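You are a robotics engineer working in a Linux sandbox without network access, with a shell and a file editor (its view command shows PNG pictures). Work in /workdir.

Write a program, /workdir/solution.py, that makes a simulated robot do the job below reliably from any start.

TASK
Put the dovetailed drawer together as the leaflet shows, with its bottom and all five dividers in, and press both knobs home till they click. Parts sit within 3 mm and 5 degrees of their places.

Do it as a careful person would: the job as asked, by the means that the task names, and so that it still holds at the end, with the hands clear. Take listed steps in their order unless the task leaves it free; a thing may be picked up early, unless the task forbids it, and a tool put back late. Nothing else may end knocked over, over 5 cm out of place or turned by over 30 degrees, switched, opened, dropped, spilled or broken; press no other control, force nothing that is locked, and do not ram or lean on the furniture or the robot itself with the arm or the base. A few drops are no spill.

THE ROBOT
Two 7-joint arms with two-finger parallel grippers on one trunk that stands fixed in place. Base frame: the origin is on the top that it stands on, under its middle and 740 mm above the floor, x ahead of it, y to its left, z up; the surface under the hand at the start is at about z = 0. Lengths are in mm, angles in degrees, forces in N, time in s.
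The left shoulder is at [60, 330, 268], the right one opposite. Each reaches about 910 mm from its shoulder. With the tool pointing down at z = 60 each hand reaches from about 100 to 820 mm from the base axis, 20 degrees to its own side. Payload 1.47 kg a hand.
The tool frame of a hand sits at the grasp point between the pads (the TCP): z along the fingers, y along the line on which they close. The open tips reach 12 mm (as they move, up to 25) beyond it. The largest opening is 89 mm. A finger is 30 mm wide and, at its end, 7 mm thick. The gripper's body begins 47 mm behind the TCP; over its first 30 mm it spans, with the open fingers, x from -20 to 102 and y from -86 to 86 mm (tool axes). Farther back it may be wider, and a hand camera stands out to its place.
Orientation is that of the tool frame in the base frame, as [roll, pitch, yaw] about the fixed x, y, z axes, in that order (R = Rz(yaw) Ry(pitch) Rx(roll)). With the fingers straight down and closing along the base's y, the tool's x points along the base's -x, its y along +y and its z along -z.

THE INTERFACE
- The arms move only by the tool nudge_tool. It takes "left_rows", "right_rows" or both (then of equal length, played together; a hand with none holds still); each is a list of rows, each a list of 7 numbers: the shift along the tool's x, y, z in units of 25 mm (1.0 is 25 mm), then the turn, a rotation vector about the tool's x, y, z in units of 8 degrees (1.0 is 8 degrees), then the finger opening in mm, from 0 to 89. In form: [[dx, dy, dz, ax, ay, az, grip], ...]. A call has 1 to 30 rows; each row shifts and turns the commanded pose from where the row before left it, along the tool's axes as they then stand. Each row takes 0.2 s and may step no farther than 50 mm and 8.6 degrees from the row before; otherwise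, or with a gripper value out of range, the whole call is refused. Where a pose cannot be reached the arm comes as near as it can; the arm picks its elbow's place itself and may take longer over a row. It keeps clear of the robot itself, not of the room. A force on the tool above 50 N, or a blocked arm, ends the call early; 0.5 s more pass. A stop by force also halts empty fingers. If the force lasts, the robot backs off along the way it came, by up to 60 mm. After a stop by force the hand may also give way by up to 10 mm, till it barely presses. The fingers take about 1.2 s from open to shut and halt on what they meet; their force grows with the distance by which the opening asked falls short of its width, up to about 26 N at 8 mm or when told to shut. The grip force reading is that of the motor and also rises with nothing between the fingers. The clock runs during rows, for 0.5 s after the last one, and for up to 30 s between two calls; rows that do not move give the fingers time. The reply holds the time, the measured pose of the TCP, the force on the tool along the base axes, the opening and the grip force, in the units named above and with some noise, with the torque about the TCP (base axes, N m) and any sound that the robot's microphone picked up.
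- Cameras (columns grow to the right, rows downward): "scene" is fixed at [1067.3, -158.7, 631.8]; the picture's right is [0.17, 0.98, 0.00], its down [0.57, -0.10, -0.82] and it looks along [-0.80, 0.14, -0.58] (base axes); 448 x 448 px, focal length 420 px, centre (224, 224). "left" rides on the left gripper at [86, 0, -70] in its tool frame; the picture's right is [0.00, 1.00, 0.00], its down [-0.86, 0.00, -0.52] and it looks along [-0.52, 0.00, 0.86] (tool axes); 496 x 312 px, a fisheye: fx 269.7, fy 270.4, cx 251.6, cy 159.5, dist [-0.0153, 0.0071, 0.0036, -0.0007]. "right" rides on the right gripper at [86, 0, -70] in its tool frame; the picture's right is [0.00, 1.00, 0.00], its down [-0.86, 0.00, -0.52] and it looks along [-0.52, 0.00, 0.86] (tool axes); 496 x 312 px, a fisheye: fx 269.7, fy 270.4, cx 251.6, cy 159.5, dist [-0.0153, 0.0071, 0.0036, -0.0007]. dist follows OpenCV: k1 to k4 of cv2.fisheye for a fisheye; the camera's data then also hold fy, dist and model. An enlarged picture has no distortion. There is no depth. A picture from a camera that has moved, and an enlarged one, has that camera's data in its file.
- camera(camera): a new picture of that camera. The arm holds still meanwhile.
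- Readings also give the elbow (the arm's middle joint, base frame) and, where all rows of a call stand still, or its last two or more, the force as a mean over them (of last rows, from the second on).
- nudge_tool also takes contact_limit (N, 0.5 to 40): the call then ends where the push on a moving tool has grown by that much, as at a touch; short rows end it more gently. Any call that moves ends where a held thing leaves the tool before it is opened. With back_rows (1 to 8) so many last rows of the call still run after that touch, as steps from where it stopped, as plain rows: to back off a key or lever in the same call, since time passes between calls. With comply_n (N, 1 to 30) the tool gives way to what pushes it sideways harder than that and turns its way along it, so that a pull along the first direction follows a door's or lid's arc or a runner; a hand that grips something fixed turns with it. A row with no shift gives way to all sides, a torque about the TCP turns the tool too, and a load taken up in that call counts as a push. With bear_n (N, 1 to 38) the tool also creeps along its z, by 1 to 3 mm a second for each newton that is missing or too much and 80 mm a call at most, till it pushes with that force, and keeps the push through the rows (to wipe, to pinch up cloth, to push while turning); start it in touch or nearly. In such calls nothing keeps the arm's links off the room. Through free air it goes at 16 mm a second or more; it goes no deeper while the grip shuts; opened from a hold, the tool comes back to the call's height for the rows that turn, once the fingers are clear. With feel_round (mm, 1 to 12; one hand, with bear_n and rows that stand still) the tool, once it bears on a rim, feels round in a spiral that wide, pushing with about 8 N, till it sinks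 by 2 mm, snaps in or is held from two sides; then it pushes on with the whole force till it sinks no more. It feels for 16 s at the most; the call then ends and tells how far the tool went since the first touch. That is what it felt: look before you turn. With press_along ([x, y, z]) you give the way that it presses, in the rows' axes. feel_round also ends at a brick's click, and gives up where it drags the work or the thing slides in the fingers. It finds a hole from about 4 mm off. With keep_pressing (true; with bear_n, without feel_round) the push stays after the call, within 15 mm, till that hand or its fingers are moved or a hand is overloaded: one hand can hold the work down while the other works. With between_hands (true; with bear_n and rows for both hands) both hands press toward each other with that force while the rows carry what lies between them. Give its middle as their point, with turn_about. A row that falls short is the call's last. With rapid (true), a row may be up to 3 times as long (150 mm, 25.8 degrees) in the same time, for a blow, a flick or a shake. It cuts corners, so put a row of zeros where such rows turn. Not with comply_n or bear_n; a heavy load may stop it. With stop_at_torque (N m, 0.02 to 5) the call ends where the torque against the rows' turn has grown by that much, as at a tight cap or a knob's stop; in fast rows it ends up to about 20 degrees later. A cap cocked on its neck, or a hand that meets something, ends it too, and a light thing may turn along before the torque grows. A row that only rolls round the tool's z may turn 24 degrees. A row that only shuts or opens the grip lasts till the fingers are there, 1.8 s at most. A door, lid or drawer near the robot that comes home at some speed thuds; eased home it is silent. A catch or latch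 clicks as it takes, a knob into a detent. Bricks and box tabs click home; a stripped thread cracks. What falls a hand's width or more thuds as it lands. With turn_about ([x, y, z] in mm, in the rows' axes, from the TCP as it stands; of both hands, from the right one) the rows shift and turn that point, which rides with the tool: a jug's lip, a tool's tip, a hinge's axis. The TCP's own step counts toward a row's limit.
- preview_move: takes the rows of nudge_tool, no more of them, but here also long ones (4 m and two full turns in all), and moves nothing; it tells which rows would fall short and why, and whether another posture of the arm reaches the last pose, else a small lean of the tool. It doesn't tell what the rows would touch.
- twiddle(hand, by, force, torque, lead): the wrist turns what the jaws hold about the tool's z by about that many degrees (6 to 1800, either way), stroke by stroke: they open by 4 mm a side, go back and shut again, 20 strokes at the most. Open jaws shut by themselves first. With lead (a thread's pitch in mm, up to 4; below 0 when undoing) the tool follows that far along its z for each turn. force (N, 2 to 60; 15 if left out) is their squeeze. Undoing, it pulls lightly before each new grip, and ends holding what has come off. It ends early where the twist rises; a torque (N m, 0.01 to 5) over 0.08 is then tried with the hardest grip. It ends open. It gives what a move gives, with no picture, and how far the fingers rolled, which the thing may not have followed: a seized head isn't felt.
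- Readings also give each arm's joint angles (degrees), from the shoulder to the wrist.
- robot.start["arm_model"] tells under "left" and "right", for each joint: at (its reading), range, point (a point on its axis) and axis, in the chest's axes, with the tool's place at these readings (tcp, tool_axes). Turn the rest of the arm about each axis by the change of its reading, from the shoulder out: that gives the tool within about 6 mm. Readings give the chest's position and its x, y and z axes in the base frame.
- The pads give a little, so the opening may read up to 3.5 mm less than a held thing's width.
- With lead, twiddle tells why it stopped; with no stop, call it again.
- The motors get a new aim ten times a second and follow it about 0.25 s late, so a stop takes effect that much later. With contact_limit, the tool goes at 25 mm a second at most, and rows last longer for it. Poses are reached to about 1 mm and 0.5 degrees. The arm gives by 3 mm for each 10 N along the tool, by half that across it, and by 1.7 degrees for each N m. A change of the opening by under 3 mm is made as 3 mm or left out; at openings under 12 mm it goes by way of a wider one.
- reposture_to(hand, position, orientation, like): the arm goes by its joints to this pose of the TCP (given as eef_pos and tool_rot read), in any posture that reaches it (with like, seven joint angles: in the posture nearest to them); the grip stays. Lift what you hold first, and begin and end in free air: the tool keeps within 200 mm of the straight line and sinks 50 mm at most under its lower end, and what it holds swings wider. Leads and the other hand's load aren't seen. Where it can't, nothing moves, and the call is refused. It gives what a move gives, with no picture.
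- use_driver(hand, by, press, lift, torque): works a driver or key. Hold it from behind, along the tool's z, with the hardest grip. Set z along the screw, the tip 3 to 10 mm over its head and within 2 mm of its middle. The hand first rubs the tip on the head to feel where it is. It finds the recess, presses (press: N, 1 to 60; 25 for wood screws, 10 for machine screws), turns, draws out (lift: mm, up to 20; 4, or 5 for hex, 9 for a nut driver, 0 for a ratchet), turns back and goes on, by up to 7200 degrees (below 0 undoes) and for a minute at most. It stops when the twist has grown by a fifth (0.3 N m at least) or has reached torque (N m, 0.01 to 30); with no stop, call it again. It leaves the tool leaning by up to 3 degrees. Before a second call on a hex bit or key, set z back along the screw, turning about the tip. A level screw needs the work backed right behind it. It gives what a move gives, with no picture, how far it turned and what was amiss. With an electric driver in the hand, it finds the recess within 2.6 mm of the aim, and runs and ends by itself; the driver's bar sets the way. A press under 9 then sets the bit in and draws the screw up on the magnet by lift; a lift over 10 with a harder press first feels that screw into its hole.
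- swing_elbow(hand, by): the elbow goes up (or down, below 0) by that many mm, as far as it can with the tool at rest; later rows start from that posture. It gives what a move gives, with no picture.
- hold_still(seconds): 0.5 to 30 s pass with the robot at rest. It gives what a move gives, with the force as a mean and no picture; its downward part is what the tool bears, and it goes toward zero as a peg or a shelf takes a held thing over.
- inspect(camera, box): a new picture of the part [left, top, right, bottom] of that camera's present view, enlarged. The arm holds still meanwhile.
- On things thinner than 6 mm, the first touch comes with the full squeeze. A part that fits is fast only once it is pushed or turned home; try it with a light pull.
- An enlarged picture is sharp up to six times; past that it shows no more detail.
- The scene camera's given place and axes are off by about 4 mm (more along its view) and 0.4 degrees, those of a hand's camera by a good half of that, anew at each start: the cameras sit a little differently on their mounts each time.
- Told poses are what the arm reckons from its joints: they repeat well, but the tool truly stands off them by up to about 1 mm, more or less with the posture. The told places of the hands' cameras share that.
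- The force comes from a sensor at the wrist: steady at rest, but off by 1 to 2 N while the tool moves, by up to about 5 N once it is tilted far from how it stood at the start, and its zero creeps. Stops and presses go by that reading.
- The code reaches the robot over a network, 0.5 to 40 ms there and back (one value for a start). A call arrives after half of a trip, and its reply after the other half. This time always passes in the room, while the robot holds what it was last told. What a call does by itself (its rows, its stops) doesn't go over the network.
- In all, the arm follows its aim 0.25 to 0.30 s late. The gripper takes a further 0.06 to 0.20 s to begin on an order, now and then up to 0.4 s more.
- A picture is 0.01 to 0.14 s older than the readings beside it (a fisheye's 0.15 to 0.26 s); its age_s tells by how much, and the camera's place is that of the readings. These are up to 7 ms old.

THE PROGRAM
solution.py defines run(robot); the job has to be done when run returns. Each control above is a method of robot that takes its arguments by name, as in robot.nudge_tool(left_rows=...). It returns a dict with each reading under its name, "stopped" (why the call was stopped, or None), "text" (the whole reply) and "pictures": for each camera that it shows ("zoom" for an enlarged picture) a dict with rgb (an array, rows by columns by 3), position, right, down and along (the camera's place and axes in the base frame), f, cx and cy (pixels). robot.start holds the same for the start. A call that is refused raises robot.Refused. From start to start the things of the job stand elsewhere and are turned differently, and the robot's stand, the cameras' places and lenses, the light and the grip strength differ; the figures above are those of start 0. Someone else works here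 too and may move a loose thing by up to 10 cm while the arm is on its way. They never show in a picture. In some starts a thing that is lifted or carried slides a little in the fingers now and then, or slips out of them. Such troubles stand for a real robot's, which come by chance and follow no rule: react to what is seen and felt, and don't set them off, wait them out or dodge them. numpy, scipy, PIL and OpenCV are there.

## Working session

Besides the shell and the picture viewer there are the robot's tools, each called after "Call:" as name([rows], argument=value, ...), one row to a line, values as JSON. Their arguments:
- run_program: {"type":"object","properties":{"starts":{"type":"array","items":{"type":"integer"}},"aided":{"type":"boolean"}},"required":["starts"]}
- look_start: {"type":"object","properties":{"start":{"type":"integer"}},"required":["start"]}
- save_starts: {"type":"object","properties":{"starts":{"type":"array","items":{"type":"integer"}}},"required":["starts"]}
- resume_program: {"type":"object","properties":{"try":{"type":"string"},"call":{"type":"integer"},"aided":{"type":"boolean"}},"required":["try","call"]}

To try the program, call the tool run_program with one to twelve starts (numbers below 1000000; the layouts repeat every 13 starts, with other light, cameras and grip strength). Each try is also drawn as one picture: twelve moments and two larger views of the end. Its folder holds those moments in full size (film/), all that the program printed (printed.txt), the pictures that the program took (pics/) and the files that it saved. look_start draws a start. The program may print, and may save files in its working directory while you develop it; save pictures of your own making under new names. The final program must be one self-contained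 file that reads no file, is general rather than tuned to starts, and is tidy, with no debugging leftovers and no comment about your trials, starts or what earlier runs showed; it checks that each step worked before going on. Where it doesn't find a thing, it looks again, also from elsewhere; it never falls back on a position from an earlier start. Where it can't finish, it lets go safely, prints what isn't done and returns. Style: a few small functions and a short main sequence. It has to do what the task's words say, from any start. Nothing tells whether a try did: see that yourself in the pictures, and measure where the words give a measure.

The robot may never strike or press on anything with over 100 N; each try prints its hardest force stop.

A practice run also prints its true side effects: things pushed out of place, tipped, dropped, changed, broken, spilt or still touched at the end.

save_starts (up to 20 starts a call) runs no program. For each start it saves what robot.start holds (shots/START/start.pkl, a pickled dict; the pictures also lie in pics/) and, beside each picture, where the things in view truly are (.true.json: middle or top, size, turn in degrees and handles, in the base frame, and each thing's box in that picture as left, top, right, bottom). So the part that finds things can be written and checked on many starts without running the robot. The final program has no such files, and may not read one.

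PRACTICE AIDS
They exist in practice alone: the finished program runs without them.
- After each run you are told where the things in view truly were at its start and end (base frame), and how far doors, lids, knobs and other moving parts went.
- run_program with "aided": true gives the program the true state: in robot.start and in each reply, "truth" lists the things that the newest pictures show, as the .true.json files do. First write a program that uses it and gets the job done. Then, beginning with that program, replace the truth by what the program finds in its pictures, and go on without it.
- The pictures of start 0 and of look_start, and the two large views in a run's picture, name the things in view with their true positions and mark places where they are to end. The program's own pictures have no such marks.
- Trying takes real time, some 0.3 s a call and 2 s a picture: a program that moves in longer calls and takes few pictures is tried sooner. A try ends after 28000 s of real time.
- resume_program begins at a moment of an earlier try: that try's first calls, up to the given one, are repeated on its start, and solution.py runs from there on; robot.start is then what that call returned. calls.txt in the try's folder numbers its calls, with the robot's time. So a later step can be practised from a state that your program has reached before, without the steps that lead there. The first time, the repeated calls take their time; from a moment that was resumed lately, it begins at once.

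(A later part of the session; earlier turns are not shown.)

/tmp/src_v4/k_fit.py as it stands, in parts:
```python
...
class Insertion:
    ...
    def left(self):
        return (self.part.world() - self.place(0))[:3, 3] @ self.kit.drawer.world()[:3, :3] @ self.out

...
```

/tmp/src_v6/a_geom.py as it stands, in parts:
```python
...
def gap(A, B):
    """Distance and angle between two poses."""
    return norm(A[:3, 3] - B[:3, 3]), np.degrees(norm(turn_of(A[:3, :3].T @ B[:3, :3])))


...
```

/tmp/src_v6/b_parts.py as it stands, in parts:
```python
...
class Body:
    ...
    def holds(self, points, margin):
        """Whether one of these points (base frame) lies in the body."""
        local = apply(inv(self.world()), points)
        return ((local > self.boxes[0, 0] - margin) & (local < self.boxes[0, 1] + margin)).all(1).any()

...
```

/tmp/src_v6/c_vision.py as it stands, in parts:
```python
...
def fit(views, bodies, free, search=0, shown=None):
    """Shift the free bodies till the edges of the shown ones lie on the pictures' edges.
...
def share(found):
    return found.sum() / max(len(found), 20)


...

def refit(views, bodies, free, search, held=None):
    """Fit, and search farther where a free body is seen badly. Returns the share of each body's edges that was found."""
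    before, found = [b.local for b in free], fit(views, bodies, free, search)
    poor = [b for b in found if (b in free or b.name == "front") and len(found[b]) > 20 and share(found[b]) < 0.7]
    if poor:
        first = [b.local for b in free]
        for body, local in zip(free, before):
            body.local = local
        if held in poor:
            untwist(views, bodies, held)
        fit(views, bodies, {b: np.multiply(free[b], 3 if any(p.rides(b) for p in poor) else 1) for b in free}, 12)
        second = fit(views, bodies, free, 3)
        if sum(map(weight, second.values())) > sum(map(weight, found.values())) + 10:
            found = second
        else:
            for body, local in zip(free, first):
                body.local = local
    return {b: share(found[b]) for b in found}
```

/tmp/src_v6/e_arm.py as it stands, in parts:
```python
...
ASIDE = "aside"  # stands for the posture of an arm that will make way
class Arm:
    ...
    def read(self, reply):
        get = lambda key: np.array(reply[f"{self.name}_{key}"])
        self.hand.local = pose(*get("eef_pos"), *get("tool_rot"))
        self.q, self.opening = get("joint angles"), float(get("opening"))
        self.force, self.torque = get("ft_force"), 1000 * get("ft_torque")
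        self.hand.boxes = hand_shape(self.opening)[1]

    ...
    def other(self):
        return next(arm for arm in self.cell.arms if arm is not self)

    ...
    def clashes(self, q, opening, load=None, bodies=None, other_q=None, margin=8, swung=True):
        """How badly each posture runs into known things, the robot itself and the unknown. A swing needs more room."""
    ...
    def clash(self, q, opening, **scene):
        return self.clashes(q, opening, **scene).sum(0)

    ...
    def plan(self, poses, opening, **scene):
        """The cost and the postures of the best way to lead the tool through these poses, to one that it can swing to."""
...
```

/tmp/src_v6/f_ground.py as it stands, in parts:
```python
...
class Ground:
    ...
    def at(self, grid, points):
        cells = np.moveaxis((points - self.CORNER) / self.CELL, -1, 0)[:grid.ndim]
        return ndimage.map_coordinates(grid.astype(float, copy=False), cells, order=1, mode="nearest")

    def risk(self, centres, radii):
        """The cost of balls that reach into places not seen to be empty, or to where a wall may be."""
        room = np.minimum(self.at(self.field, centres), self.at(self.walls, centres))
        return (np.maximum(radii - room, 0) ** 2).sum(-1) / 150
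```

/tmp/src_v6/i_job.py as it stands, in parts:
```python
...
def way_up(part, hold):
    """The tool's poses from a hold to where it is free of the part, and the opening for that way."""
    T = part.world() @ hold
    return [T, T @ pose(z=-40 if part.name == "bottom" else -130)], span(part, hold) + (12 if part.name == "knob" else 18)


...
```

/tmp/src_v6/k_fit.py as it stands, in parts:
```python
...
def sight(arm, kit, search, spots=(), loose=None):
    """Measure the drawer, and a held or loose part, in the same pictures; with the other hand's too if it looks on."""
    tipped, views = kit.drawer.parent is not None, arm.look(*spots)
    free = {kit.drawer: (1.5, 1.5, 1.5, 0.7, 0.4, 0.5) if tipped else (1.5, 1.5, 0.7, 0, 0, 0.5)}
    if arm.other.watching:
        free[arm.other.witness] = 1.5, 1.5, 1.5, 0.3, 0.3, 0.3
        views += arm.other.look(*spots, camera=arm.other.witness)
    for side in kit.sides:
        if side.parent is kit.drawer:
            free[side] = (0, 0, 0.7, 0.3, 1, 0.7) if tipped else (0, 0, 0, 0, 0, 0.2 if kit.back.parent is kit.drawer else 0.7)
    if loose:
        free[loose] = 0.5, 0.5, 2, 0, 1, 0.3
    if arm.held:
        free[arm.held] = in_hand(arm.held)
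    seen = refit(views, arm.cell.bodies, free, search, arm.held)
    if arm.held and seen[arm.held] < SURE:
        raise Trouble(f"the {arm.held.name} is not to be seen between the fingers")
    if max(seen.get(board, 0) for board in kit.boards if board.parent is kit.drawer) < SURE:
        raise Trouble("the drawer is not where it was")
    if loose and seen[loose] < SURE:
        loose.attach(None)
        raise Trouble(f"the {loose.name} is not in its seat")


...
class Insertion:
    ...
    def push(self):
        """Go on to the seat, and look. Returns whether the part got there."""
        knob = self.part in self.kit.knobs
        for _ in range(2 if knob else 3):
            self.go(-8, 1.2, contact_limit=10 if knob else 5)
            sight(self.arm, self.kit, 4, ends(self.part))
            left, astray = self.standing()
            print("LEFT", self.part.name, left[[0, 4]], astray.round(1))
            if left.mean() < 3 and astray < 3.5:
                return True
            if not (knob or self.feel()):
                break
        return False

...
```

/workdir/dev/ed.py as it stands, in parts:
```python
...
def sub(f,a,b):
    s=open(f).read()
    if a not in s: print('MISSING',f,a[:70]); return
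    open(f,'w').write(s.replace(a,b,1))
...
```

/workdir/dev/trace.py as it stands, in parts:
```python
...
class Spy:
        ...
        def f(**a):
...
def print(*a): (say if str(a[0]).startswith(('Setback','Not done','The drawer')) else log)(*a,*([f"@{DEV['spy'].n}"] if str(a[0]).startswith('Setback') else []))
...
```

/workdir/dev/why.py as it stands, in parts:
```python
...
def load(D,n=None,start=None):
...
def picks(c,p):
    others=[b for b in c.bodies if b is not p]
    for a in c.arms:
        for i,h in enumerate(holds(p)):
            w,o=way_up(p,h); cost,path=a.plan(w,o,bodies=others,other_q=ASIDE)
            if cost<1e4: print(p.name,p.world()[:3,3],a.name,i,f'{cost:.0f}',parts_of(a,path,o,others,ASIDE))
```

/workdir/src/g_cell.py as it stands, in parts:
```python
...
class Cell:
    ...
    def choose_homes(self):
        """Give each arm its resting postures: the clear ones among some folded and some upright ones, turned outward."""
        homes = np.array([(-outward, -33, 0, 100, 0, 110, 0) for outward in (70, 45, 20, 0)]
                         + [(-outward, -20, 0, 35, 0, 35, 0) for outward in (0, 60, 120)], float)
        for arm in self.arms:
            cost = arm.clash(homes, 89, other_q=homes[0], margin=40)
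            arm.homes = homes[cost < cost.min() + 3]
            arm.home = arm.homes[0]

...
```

View /workdir/pics/m.png

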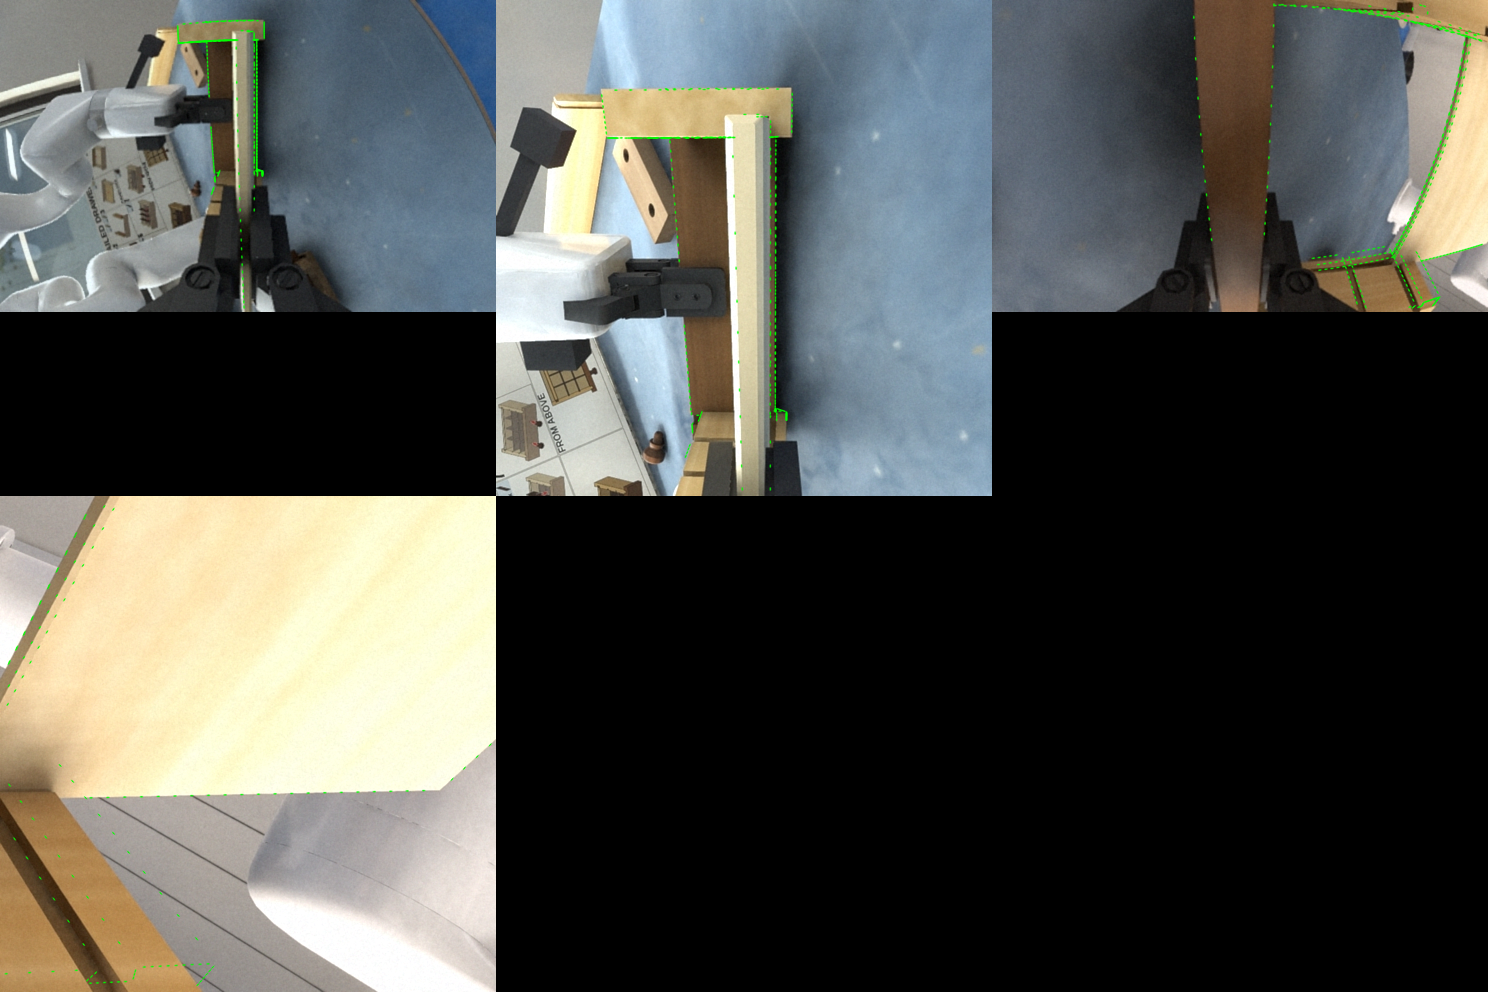

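```bash
cd /workdir; python3 - <<'E'
exec(open('dev/ed.py').read())
sub('src/c_vision.py','''def refit(views, bodies, free, search, held=None):
    """Fit, and search farther where a free body is seen badly. Returns the share of each body's edges that was found."""
    before, found = [b.local for b in free], fit(views, bodies, free, search)
    poor = [b for b in found if (b in free or b.name == "front") and len(found[b]) > 20 and share(found[b]) < 0.7]
''','''def refit(views, bodies, free, search, held=None, keys=()):
    """Fit, and search farther where a key body is seen badly. Returns the share of each body's edges that was found."""
    before, found = [b.local for b in free], fit(views, bodies, free, search)
    poor = [b for b in found if b in (keys or free) and len(found[b]) > 20 and share(found[b]) < 0.7]
''')
sub('src/k_fit.py','''    seen = refit(views, arm.cell.bodies, free, search, arm.held)
''','''    before = {side: side.local for side in kit.sides if side.parent is kit.drawer and side is not loose}
    seen = refit(views, arm.cell.bodies, free, search, arm.held, [kit.front, arm.held, loose])
    for side in before:
        if gap(side.local, side.seat)[1] > 3.5:
            side.local = before[side]
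''')
sub('src/k_fit.py','if left.mean() < 3 and astray < 3.5:','if max(left.mean() + 0.5, astray) < (7 if self.part is self.kit.bottom else 3.5):')
sub('src/f_ground.py','''        room = np.minimum(self.at(self.field, centres), self.at(self.walls, centres))
        return (np.maximum(radii - room, 0) ** 2).sum(-1) / 150''','''        depth = radii - np.minimum(self.at(self.field, centres), self.at(self.walls, centres))
        return (np.maximum(depth, 0) ** 2 / 150 + (centres[..., 2] > 150) * np.maximum(depth - 20, 0) ** 2 / 20).sum(-1)''')
E
cat > /tmp/d6.py <<'E'
exec(open('/workdir/dev/why.py').read())
for S in (65,60):
    D=f'/workdir/runs/033_start{S}'
    n=sorted(int(f.split('_')[-1][:-4]) for f in glob.glob(D+'/state_*.pkl'))[3]
    c,k=load(D,n); picks(c,k.bottom); p=k.bottom
    for a in c.arms:
      for h in holds(p):
        w,o=way_up(p,h); others=[b for b in c.bodies if b is not p]
        cost,path=a.plan(w,o,bodies=others,other_q=ASIDE)
        if cost<300:
            H=[(-o_, q2, 0, 35, 0, 35, 0) for q2 in (-20,10) for o_ in (0,60,120,170,-170)]
            print(a.name,[round(a.clashes(path,o,bodies=[],other_q=np.array(h_,float))[1].max()) for h_ in list(a.other.homes)+H],a.other.clash(np.array(H,float),89,other_q=a.home,margin=40))
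E
python3 /tmp/d6.py
```

```text
bottom [116. 173. 155.] left 0 365 things/self/ground [  0.   0. 360.] swung [56.] strain 2 q [  40.  -81.   34.  173.   33.   87. -112.]
bottom [116. 173. 155.] left 1 64 things/self/ground [ 0.  0. 62.] swung [0.] strain 2 q [ 15. -90.  41. 171.  41.  97.  43.]
bottom [116. 173. 155.] right 0 40 things/self/ground [ 0. 40.  0.] swung [0.] strain 0 q [  83.    9.    3.  117.   -1.   53. -117.]
bottom [116. 173. 155.] right 1 60 things/self/ground [ 0. 60.  0.] swung [0.] strain 0 q [ 74.  13.   8. 113.  -2.  54.  60.]
left [158, 158, 158, 158, 158, 158, 158, 158, 158, 158, 158, 158, 158, 158, 158, 158, 158] [0. 0. 0. 0. 0. 0. 0. 0. 0. 0.]
right [852, 852, 601, 454, 852, 601, 454, 42, 42, 852, 226, 42, 42, 42] [     0.      0.      0.      0.      0.      0. 170961. 158734.  18820.    295.]
right [559, 559, 899, 654, 559, 899, 654, 25, 44, 679, 437, 0, 25, 44] [     0.      0.      0.      0.      0.      0. 170961. 158734.  18820.    295.]
bottom [ 11. 186. 155.] left 0 2 things/self/ground [0. 0. 0.] swung [0.] strain 2 q [145. -78. -32. 173. -31.  84.  13.]
bottom [ 11. 186. 155.] left 1 92 things/self/ground [ 0. 88. 24.] swung [0.] strain 4 q [ 75. -93.  26. 177.  26.  96. 128.]
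bottom [ 11. 186. 155.] right 0 2219 things/self/ground [2029.  189.    0.] swung [628.] strain 0 q [  52.   16.   48.  115.  -14.   55. -124.]
bottom [ 11. 186. 155.] right 1 951 things/self/ground [ 35. 753.   1.] swung [951.] strain 0 q [ 57.  21.  42. 108. -16.  57.  54.]
left [9, 9, 9, 9, 9, 9, 9, 9, 9, 9, 9, 9, 9, 9, 9] [     0.      0.      0.      0.      0.      0.  11896. 164707.  33200.  10709.]
left [594, 594, 594, 594, 594, 594, 594, 594, 594, 594, 594, 594, 594, 594, 594] [     0.      0.      0.      0.      0.      0.  11896. 164707.  33200.  10709.]
```

```bash
cd /workdir; sed -i 's/for outward in (0, 60, 120)\]/for outward in (0, 60, 120, 165)]/' src/g_cell.py; python3 build.py trace; sed -i 's/for d in glob.glob(f.\/workdir\/runs\/\*_start{S}.) if/for d in glob.glob(f"\/workdir\/runs\/*_start{S}") if/' dev/smoke.py
run2(){ (python3 dev/smoke.py $1 > /tmp/s$1.txt 2>&1 &  python3 dev/smoke.py $2 > /tmp/s$2.txt 2>&1; wait; cat /tmp/s$1.txt /tmp/s$2.txt); }
run2 65 60; run2 57 58; run2 59 61; run2 62 63; run2 64 66; run2 67 68
```

```text
homes [318. 330.] [ 148. -573.] knob:0rr front:0ll left side:0ll right sid:0ll bottom:2rl Setback: the left arm finds no way back. @196
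ENDED 196 SystemError('too many setbacks')
calls 196 t 0.0
65 site [ 336.6 -281.8    0.     0.    -0.    15. ] 24s
homes [148. 573.] [ 303. -418.] front:0rr left side:0rr right sid:1ll bottom:3lr Setback: the hands cannot meet with the bottom. @192
ENDED 192 SystemError('too many setbacks')
calls 192 t 0.0
60 site [360. 204.   0.   0.  -0. 180.] 18s
homes [148. 573.] [ 303. -418.] front:0ll left side:0rr right sid:1rr bottom:1rl back:0rr long divi:0rr long divi:0rr short div:27rr short div:27rr short div:27rr knob:4rr knob:277rr knob:0rr knob:3rr The drawer is together, and both knobs are home.
calls 1042 t 0.0
57 site [ 340. -144.    0.    0.   -0.    0.] 61s
homes [148. 573.] [ 303. -418.] front:0ll left side:0ll right sid:2rr bottom:2lr back:0rr long divi:0rr long divi:0rr short div:27rr short div:27rr short div:27rr knob:8ll knob:300 knob:3ll knob:6ll The drawer is together, and both knobs are home.
calls 1049 t 0.0
58 site [ 263.4  -38.2    0.     0.    -0.  -165. ] 66s
homes [148. 572.] [ 303. -419.] front:0ll left side:1ll right sid:0ll bottom:3lr back:0ll long divi:0rr long divi:0rr short div:27rr short div:27rr short div:92rr knob:3ll knob:300 knob:1ll knob:4ll The drawer is together, and both knobs are home.
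calls 1047 t 0.0
59 site [320.  24.   0.   0.  -0. 180.] 53s
homes [148. 573.] [ 148. -573.] front:0ll left side:0ll right sid:0ll bottom:1rl back:0rr long divi:0ll long divi:0ll short div:27rr short div:27rr short div:27rr knob:5rr knob:173rr knob:0rr knob:7rr The drawer is together, and both knobs are home.
calls 1040 t 0.0
61 site [ 336.6 -141.8    0.     0.    -0.    15. ] 59s
homes [148. 573.] [ 303. -418.] front:0ll left side:0ll right sid:1rr bottom:11lr back:0rr long divi:0rr long divi:0rr short div:27rr short div:27rr short div:27rr knob:3ll knob:45ll knob:0ll knob:3ll The drawer is together, and both knobs are home.
calls 1047 t 0.0
62 site [380.  24.   0.   0.  -0. 180.] 72s
homes [148. 573.] [ 303. -418.] front:0ll left side:0ll right sid:2ll bottom:2rl back:3rr long divi:0rr long divi:0rr short div:27rr short div:27rr short div:27rr knob:5rr knob:10rr The drawer is together, and both knobs are home.
calls 1009 t 0.0
63 site [ 336.6 -121.8    0.     0.    -0.    15. ] 78s
homes [149. 573.] [ 148. -573.] front:134rr left side:0ll right sid:0ll bottom:2rl back:0ll long divi:0rr long divi:0rr short div:27rr short div:27rr short div:30rr knob:124rr knob:4rr knob:6rr knob:3rr The drawer is together, and both knobs are home.
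calls 1032 t 0.0
64 site [303.4 -81.8   0.    0.   -0.  -15. ] 49s
homes [148. 573.] [ 303. -418.] knob:0rr front:0ll left side:0ll right sid:1rr bottom:1rl back:1rr long divi:0rr long divi:0rr short div:27rr short div:27rr short div:27rr knob:4rr knob:35rr knob:0rr knob:5rr The drawer is together, and both knobs are home.
calls 1083 t 0.0
66 site [ 380. -124.    0.    0.   -0.    0.] 52s
homes [148. 573.] [ 148. -573.] front:0rr left side:0ll right sid:1rr bottom:3lr back:1rr long divi:0rr long divi:0rr short div:27rr short div:27rr short div:27rr knob:62ll knob:1ll knob:4ll knob:98ll knob:2ll knob:5ll The drawer is together, and both knobs are home.
calls 1089 t 0.0
67 site [ 263.4    1.8    0.     0.    -0.  -165. ] 88s
homes [148. 572.] [ 148. -573.] front:3rr left side:0ll right sid:0ll bottom:1lr back:8rr long divi:0rr long divi:0rr short div:27rr short div:27rr short div:27rr knob:300 knob:0ll knob:3ll knob:4ll The drawer is together, and both knobs are home.
calls 1059 t 0.0
68 site [300.  24.   0.   0.  -0. 180.] 74s
```

```bash
cd /workdir; grep -B12 Setback /tmp/smoke65/log.txt | cut -c1-330; grep -B6 Setback /tmp/smoke60/log.txt | cut -c1-330; grep -A16 ">> hand_over" runs/033_start60/log.txt | cut -c1-200 | head -20
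```

```text
193 0s >> pick right bottom
194 0s    nudge r n1 limNone pos [ 543.9 -156.2  272.1] rot [-179.9   21.8   15. ] F [0. 0. 0.] M [0.0, 0.0, 0.0] o 23 q [ 15  28   5  70   0 103   5]  {'heard': ''} ['']
194 0s ROUTE left 0 None [ 58.  34.  -3.  77.   2.  69. -20.] [-165.  -20.    0.   35.    0.   35.    0.] 1.4s [[0, 0, 0, 0, 0, 0, 0, 0, 0], [269, 0, 0, 0, 0, 0, 0, 0, 0], [0, 0, 1833, 101416, 230885, 165137, 73088, 778, 0]]
194 0s ROUTE left 1 None [ 58.  34.  -3.  77.   2.  69. -20.] [-165.  -20.    0.   35.    0.   35.    0.] 1.1s [[0, 0, 0, 0, 0, 0, 0, 0, 0], [269, 0, 0, 0, 0, 0, 0, 0, 0], [0, 0, 1833, 101416, 230885, 165137, 73088, 778, 0]]
194 0s ROUTE left 2 None [ 58.  34.  -3.  77.   2.  69. -20.] [-165.  -20.    0.   35.    0.   35.    0.] 1.0s [[0, 0, 0, 0, 0, 0, 0, 0, 0], [269, 0, 0, 0, 0, 0, 0, 0, 0], [0, 0, 1833, 101416, 230885, 165137, 73088, 778, 0]]
195 0s    repos r n0 limNone pos [ 427.6 -499.7  427.9] rot [179.3   9.4 -27.5] F [0. 0. 0.] M [0.0, 0.0, 0.0] o 23 q [-27  -2   3  85   0 107   3]  {'heard': ''} ['']
196 0s    repos r n0 limNone pos [ 148.3 -572.6  505.2] rot [-180.   -3.  -70.] F [0. 0. 0.] M [0.0, 0.0, 0.0] o 23 q [-70 -33   0 100   0 110   0]  {'heard': ''} ['']
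196 0s ROUTE left 0 None [ 58.  34.  -3.  77.   2.  69. -20.] [-165.  -20.    0.   35.    0.   35.    0.] 0.9s [[0, 0, 0, 0, 0, 0, 0, 0, 0], [0, 0, 0, 0, 0, 0, 0, 0, 0], [0, 0, 1833, 101416, 230885, 165137, 73088, 778, 0]]
196 0s ROUTE left 1 None [ 58.  34.  -3.  77.   2.  69. -20.] [-165.  -20.    0.   35.    0.   35.    0.] 0.9s [[0, 0, 0, 0, 0, 0, 0, 0, 0], [0, 0, 0, 0, 0, 0, 0, 0, 0], [0, 0, 1833, 101416, 230885, 165137, 73088, 778, 0]]
196 0s ROUTE left 2 None [ 58.  34.  -3.  77.   2.  69. -20.] [-165.  -20.    0.   35.    0.   35.    0.] 0.9s [[0, 0, 0, 0, 0, 0, 0, 0, 0], [0, 0, 0, 0, 0, 0, 0, 0, 0], [0, 0, 1833, 101416, 230885, 165137, 73088, 778, 0]]
196 0s GOFAIL aside 0.0019174104309442961 [ 0.  39.4  0. ] [  74.2    9.1   -1.9  104.3    0.3   66.7 -131.1] [  96.9  165.1  158.  -180.     0.  -156.8]
196 0s GOFAIL None 1575.1453341493877 [   0.  1575.1    0. ] [  42.3    9.4   45.6  113.9   -7.8   59.7 -111.8] [  96.9  165.1  158.  -180.     0.  -156.8]
196 0s Setback: the left arm finds no way back. @196
192 0s >> hand_over left
192 0s >> meeting left
192 0s << meeting left 
192 0s ROUTE left 0 None [150. -78. -28. 166. -27.  91.  15.] [ 14.  -9. -12. 148.  91.  87.  41.] 2.0s [[12, 5, 0, 0, 0, 705, 49, 0, 0], [160, 1007, 193, 2, 0, 336, 60, 0, 0], [7, 774, 234, 113, 0, 650, 0, 0, 0]]
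192 0s ROUTE left 1 None [150. -78. -28. 166. -27.  91.  15.] [ 14.  -9. -12. 148.  91.  87.  41.] 1.8s [[12, 5, 0, 0, 0, 705, 49, 0, 0], [160, 1007, 193, 2, 0, 336, 60, 0, 0], [7, 774, 234, 113, 0, 650, 0, 0, 0]]
192 0s ROUTE left 2 None [150. -78. -28. 166. -27.  91.  15.] [ 14.  -9. -12. 148.  91.  87.  41.] 2.0s [[12, 5, 0, 0, 0, 705, 49, 0, 0], [160, 1007, 193, 2, 0, 336, 60, 0, 0], [7, 774, 234, 113, 0, 650, 0, 0, 0]]
192 0s Setback: the hands cannot meet with the bottom. @192
323 431s >> hand_over left
323 431s >> meeting left
323 431s << meeting left 
323 431s ROUTE left 0 None [142. -75. -28. 166. -24.  88.   7.] [ 15.  -9. -13. 148.  90.  87. -49.] 2.1s [[16, 0, 0, 16, 158, 29, 652, 0, 0], [144, 990, 500, 89, 118, 16, 350, 0, 0], [4, 227, 184, 11
323 431s ROUTE left 1 None [142. -75. -28. 166. -24.  88.   7.] [ 15.  -9. -13. 148.  90.  87. -49.] 1.9s [[16, 0, 0, 16, 158, 29, 652, 0, 0], [144, 990, 500, 89, 118, 16, 350, 0, 0], [4, 227, 184, 11
323 431s ROUTE left 2 3 [142. -75. -28. 166. -24.  88.   7.] [ 15.  -9. -13. 148.  90.  87. -49.] 1.8s
324 439s    repos l n0 limNone pos [101.4 132.3 269.2] rot [ 166.3   -0.4 -112.9] F [-0.2  0.3  0.1] M [-0.07, -0.07, 0.0] o 4.9 q [113 -60 -31 148 -13  92 -16]   
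325 440s    repos l n0 limNone pos [222.  146.3 338.8] rot [159.1  -7.1 -96.2] F [-0.3  0.5 -0.3] M [-0.08, -0.08, 0.02] o 4.9 q [ 88 -47 -36 130  -4  97 -35]   
326 441s    repos l n0 limNone pos [182.1 112.3 334.8] rot [141.1 -10.2 -81.4] F [-0.2  0.4 -0.5] M [-0.03, -0.08, 0.02] o 4.9 q [ 70 -38 -30 134  19  95 -38]   
327 442s    repos l n0 limNone pos [197.8  64.  332.9] rot [121.9 -11.6 -59.6] F [-0.1  0.5 -0.1] M [0.02, -0.12, 0.03] o 4.9 q [ 52 -28 -24 139  43  93 -41]   
328 444s    repos l n0 limNone pos [277.7  37.8 325.5] rot [103.5  -8.4 -31.4] F [-0.2  0.5 -0.8] M [-0.02, -0.05, 0.02] o 4.9 q [ 33 -19 -18 143  67  90 -45]   
329 445s    repos l n0 limNone pos [399.8  74.5 299.9] rot [90.2 -0.1 -0.2] F [ 0.1  0.5 -0.9] M [-0.01, -0.02, -0.05] o 4.9 q [ 14  -9 -12 148  90  87 -49]   
330 447s    nudge r n1 limNone pos [ 302.6 -418.5  504.8] rot [-179.8   -3.   -19.8] F [-0.4 -0.2 -0.5] M [0.03, -0.06, 0.0] o 22.9 q [-20 -33   0 100   0 110   0]   
331 449s    repos r n0 limNone pos [ 357.9 -241.7  416.9] rot [-133.8    2.7    5.9] F [-0.3 -1.4  0.6] M [0.07, -0.05, -0.04] o 22.9 q [-10 -27  -6 121  40 103 -16]   
332 450s    repos r n0 limNone pos [ 398.6 -145.5  409. ] rot [-90.    0.   -0.2] F [-0.5 -2.8  1. ] M [-0.23, 0.0, -0.04] o 22.9 q [ -2 -21  -9 142  82  97 -32]   
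336 451s FIT#20 3 views; bottom: moved [-0.4 -3.1  2.9  0.3  0.7 -0.1];
336 451s        bottom 0.95 err [-0.5  2.8  1. ] yaw -0.5 tilt 179
```

```bash
cd /workdir; wc -l src/*.py; cat src/e_arm.py
```

```text
   66 src/a_geom.py
  146 src/b_parts.py
  218 src/c_vision.py
   61 src/d_chain.py
  237 src/e_arm.py
   53 src/f_ground.py
  121 src/g_cell.py
  136 src/h_find.py
  200 src/i_job.py
  116 src/j_hands.py
  215 src/k_fit.py
  253 src/l_steps.py
 1822 total
def tip_reach(opening):
    """How far the fingertips reach beyond the TCP."""
    return np.interp(opening, (25, 40, 60, 89), (25, 24.1, 20.8, 12.4))


def hand_shape(opening):
    """Balls (x, y, z, radius) and boxes that cover a hand, in its tool frame."""
    y, tip, knuckle = opening / 2, tip_reach(opening), np.interp(opening, (0, 36, 89), (44, 60, 79))
    balls = [(0, 0, -70, 24), (86, 0, -70, 24), (55, 0, -95, 24), (-55, 0, -110, 24)]
    boxes = [((-22, -52, -150), (22, 52, -47))]
    for s in (-1, 1):
        balls += [(x, s * (y + out), tip - z, r) for x in (-10, 0, 10) for out, z, r in ((3.5, 4, 4), (6, 16, 7), (6, 29, 7))]
        balls += [(0, s * (y + 12), tip - 46, 14), (0, s * (y + 26), tip - 63, 14), (0, s * knuckle, -43 - y ** 2 / 73, 12)]
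        balls += [(-9, s * 39, -60, 15), (9, s * 39, -60, 15), (0, s * 30, -75, 24), (0, s * 15, -105, 42)]
        boxes += [np.sort([(-17, s * (y - 1.5), tip + 2), (17, s * (y + 10), tip - 42)], 0),
                  np.sort([(-12, s * y, tip - 4), (12, s * (y + 17), -50)], 0)]
    return np.array(balls), np.array(boxes)


def spacing(a, b):
    """All distances between two stacks of point sets."""
    return np.sqrt(abs((a ** 2).sum(2)[:, :, None] - 2 * a @ b.transpose(0, 2, 1) + (b ** 2).sum(2)[:, None]))


AWAY = pose(120, 0, 40)  # a step out of the narrow places between the shoulders
ASIDE = "aside"  # stands for the posture of an arm that will make way


class Arm:
    """One arm with its hand and camera: its readings, its moves and what they would run into."""

    def __init__(self, cell, name):
        start = cell.robot.start
        self.cell, self.name, self.hand = cell, name, Body(name)
        self.held, self.watching, self.clicked = None, False, False
        self.home, self.homes, self.refused = None, [], []
        self.chain = Chain(start["arm_model"][name], np.array(start["chest position"]))
        self.read(start)
        self.aim, self.grip = self.hand.local, min(89, self.opening)
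        self.mount = inv(self.hand.local) @ camera_pose(start["pictures"][name])
        self.camera = Body("camera", local=self.mount, parent=self.hand)
        self.camera.table_tones = []
        self.witness = Body("witness", parent=self.camera)  # the camera as it stands for the other arm's reckoning
        _, shoulder, upper, elbow, _, wrist, flange = self.chain.point
        inward, bend = np.array([0, -np.sign(shoulder[1]), 0]), flange - (0, 0, 97)
        neck, forearm = shoulder + (0, 0, 110), wrist - (0, 0, 262)
        tubes = [(0, shoulder * (1, 1, 0.2), shoulder - (0, 0, 70), 56, 3), (0, shoulder - 18 * inward, shoulder, 56, 1),
                 (1, shoulder + 73 * inward, neck + 73 * inward, 54, 3), (1, neck, upper - (0, 0, 60), 52, 3),
                 (2, elbow + 20 * inward, elbow - 62 * inward, 55, 2),
                 (3, (elbow + forearm) / 2 - 64 * inward, forearm - 64 * inward, 53, 2), (3, forearm, wrist - (0, 0, 90), 50, 4),
                 (4, wrist - (0, 0, 70) - 45 * inward, wrist - 55 * inward, 47, 2),
                 (5, wrist + 15 * inward, bend - (0, 0, 10), 48, 2), (5, bend + (0, 0, 45), flange, 48, 2)]
        self.link = np.array([link for link, _, _, _, n in tubes for _ in range(n)])
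        self.tubes = np.array([(*p, r) for _, a, b, r, n in tubes for p in np.linspace(a, b, n)])

    def read(self, reply):
        get = lambda key: np.array(reply[f"{self.name}_{key}"])
        self.hand.local = pose(*get("eef_pos"), *get("tool_rot"))
        self.q, self.opening = get("joint angles"), float(get("opening"))
        self.force, self.torque = get("ft_force"), 1000 * get("ft_torque")
        self.hand.boxes = hand_shape(self.opening)[1]

    @property
    def other(self):
        return next(arm for arm in self.cell.arms if arm is not self)

    def balls(self, q, opening, load=None):
        """Centres and radii of balls that cover the arm in each posture, with the part that it carries."""
        hand = hand_shape(opening)[0]
        if load is not None:
            hand = np.vstack([hand, np.insert(apply(load.local, load.points[::7]), 3, 3, axis=1)])
        balls = np.vstack([self.tubes, hand])
        M = self.chain.links(q)[:, np.r_[self.link, [7] * len(hand)]]
        return np.einsum("nbij,bj->nbi", M[..., :3, :3], balls[:, :3]) + M[..., :3, 3], balls[:, 3]

    def clashes(self, q, opening, load=None, bodies=None, other_q=None, margin=8, swung=True):
        """How badly each posture runs into known things, the robot itself and the unknown. A swing needs more room."""
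        centres, radii = self.balls(q, opening, load)
        link = np.r_[self.link, [7] * (len(radii) - len(self.link))]
        folded = (spacing(centres[:, link > 3], centres[:, link < 2]) - radii[link < 2] - radii[link > 3, None]).min((1, 2))
        centres, radii = centres[:, link > 1], radii[link > 1]
        room = np.full(centres.shape[:2], 1e3)
        for body in self.cell.bodies if bodies is None else bodies:
            if body.rides(self.hand) or body is self.other.hand:
                continue
            local = apply(inv(body.world()), centres)
            for low, high in body.boxes:
                out = np.maximum(low - local, local - high)
                room = np.minimum(room, norm(np.maximum(out, 0), axis=2) + np.minimum(out.max(2), 0) - radii)
        postures = self.other.homes if other_q is ASIDE else np.array([self.other.q if other_q is None else other_q])
        theirs, sizes = self.other.balls(postures, self.other.opening)
        n = len(self.tubes) if other_q is ASIDE else None
        apart = np.max([(spacing(centres, balls[None, :n]) - sizes[:n] - radii[:, None]).min((1, 2)) for balls in theirs], 0)
        own = np.min([folded - 5, apart - 14, (norm(centres[..., :2], axis=2) - radii).min(1) - 20], 0)
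        return np.array([(np.maximum(margin - room, 0) ** 2 / 25 + np.maximum(2 - room, 0) ** 2).sum(1),
                         np.maximum(30 * swung - own, 0) ** 2 / 4, self.cell.ground.risk(centres, radii + margin - 8)])

    def clash(self, q, opening, **scene):
        return self.clashes(q, opening, **scene).sum(0)

    def lowness(self, q):
        """The cost of coming down to where a loose thing may have been moved."""
        centres, radii = self.balls(q, self.opening, self.held)
        return np.clip(120 - (centres[..., 2] - radii)[:, len(self.tubes):].min(1), 0, 60) / 3

    def plan(self, poses, opening, **scene):
        """The cost and the postures of the best way to lead the tool through these poses, to one that it can swing to."""
        q, ok = self.chain.solve(poses[0], np.vstack([self.chain.seeds(poses[0]), self.q]))
        q, path, worst, best = q[ok], [], 0, (1e4, None)
        legs = [[poses[0]] + [T for A, B in zip(poses, poses[1:]) for T in between(A, B, 50, 15)]]
        for leg in legs + [between(poses[-1], AWAY @ poses[-1], 50, 15)] * (len(poses) > 1) if ok.any() else ():
            for T in leg:
                q, ok = self.chain.solve(T, q, 6)
                worst = np.maximum(worst, 1e4 * ~ok + self.chain.strain(q) + self.clash(q, opening, swung=False, **scene))
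                path.append(q)
            cost = np.maximum(worst, self.clash(q, opening, **scene)) + sum(60 * (abs(q - bad).max(1) < 25) for bad in self.refused)
            k = np.argmin(cost + abs(q - self.q).max(1) / 400)
            if best[1] is None or cost[k] < best[0] - 5:
                best = cost[k], np.array(path)[:, k]
            if best[0] < worst.min() + 5:
                break
        return best

    def route(self, goal, attempt=0):
        """Postures to pass through, straight in the joints, to come to the goal clear of everything; or None."""
        rng, ends = np.random.default_rng(attempt), np.array([self.q, goal])
        clashes = lambda q: np.vstack([self.clashes(q, self.opening, self.held, margin=30), self.lowness(q)])
        allowed = clashes(ends)

        def excess(q):
            nearness = np.maximum(1 - spacing(q[None], ends[None]) / 40, 0)
            return np.maximum(clashes(q) - (allowed[:, None] * nearness).max(2), 0).sum(0)

        along = lambda a, b: excess(np.linspace(a, b, int(norm(b - a) / 5) + 3)).max()
        if not attempt and along(*ends) < 1:
            return ends
        spread = rng.normal(size=(300, 7)) * rng.uniform(3, 45, (300, 1))
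        nodes = np.vstack([ends, np.clip(rng.dirichlet((0.6, 0.6, 0.3), 300) @ [*ends, self.home] + spread, *self.chain.range.T)])
        price = (excess(nodes) + self.chain.strain(nodes) / 2) * (np.arange(len(nodes)) > 1)
        weights, checked, best = spacing(nodes[None], nodes[None])[0] / 100 + 0.2 + price, {}, (np.inf, None)
        weights[0, 1] += 50 * attempt
        for _ in range(80):
            before, legs = dijkstra(weights, indices=0, return_predecessors=True)[1], [(1, 1)]
            while legs[0][0]:
                legs.insert(0, (before[legs[0][0]], legs[0][0]))
            fresh = [leg for leg in legs[:-1] if leg not in checked]
            for leg in fresh:
                checked[leg] = along(*nodes[list(leg)])
                weights[leg] += checked[leg]
            best = min(best, (sum(checked[leg] for leg in legs[:-1]), nodes[[a for a, _ in legs]]), key=lambda entry: entry[0])
            if not fresh or best[0] < 1:
                break
        return best[1] if best[0] < 40 else None

    def swing(self, goal):
        """Go by the joints to a posture; where the robot refuses a leg, try another route. Returns whether it got there."""
        self.watching, away = False, self.chain.solve(AWAY @ self.aim, self.q[None], 10)[0][0]
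        if np.subtract(*self.clash(np.array([self.q, away]), self.opening, bodies=[])) > 15:
            self.move(AWAY @ self.aim)
        for attempt in range(3):
            way, leg = self.route(goal, attempt), 30 if attempt else 70
            if way is not None and all(self.take_posture(q) for a, b in zip(way, way[1:])
                                       for q in np.linspace(a, b, int(abs(b - a).max() // leg) + 2)[1:]):
                return True
        self.refused = self.refused[-3:] + [goal]
        return False

    def take_posture(self, q):
        T = self.chain.links(q[None])[0, 7]
        try:
            reply = self.cell.call("reposture_to", hand=self.name, position=T[:3, 3].tolist(),
                                   orientation=angles_of(T), like=q.tolist())
        except self.cell.robot.Refused:
            return False
        self.aim = self.hand.local if reply["stopped"] else T
        self.check_hold()
        if reply["stopped"]:
            raise Trouble(f"the {self.name} arm was stopped: {reply['stopped']}")
        return True

    def move(self, *poses, step=30, turn=6, grip=None, wait=0, **options):
        """Lead the tool straight through these poses. Returns False if a touch ended the move."""
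        self.grip = self.grip if grip is None else grip
        path = [self.aim] + [T for A, B in zip((self.aim, *poses), poses) for T in between(A, B, step, turn)]
        path += path[-1:] * wait
        shifts = [inv(A) @ B for A, B in zip(path, path[1:])]
        rows = [[*(S[:3, 3] / 25).tolist(), *(np.degrees(turn_of(S[:3, :3])) / 8).tolist(), self.grip] for S in shifts]
        for first in range(0, len(rows), 30):
            reply = self.cell.call("nudge_tool", **{f"{self.name}_rows": rows[first:first + 30]}, **options)
            goal = path[min(first + 30, len(rows))]
            self.clicked |= any(sound in str(reply.get("heard")) for sound in ("snap", "click"))
            stopped = reply["stopped"] or gap(goal, self.hand.local)[0] > 12
            self.aim = self.hand.local if stopped or "bear_n" in options else goal
            self.check_hold()
            if stopped:
                return False
        return True

    def check_hold(self):
        if self.held and self.opening < 1.5:
            part, self.held = self.held, None
            part.attach(None)
            raise Trouble(f"the {part.name} has slipped out of the {self.name} hand")

    def steer(self, T, point=(0, 0, 0), along=(0, 0, 1)):
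        """Go to a pose, till a point of the tool is on the line through its place. Returns the offset of the aim."""
        offset = np.zeros(3)
        for tolerance in (0.4, 0.5, 0.6, 0.7, 0.8, 0.8):
            self.move(pose(*offset) @ T, step=15, turn=3)
            miss = apply(T, point) - apply(self.hand.local, point)
            if norm(np.cross(miss, along)) < tolerance:
                break
            offset = np.clip(offset + 0.5 * miss, -1.5, 1.5)
        return self.aim @ inv(T)

    def look(self, *spots, camera=None):
        """Views from the hand's camera: the whole picture, and an enlarged one for each (point, width) in it."""
        def view(picture):
            hands = {self.hand: camera_pose(picture) @ inv(self.mount), self.other.hand: self.other.hand.local}
            return View(picture, camera or self.camera, hands)

        self.cell.call("hold_still", seconds=0.5)
        views = [view(self.cell.robot.camera(camera=self.name)["pictures"][self.name])]
        whole, frame = views[0], np.array(views[0].tones.shape[1::-1])
        for point, width in (spot for spot in spots if whole.inside(whole.project([spot[0]]), -20)[0]):
            half = np.clip(width / 2 * whole.picture["f"] / norm(apply(whole.frame(), point)), 40, frame[1] / 2)
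            middle = np.clip(whole.project([point])[0], half, frame - half)
            box = [*(middle - half).tolist(), *(middle + half).tolist()]
            views.append(view(self.cell.robot.inspect(camera=self.name, box=box)["pictures"]["zoom"]))
        return views

    def scan(self):
        """A wide view to search in."""
        balls = [ball for arm in self.cell.arms for ball in zip(arm.balls(arm.q[None], 0)[0][0], arm.tubes[:, 3] - 5)]
        return self.look()[0].prepare([self.cell.stand, self.hand, self.other.hand], balls)
```

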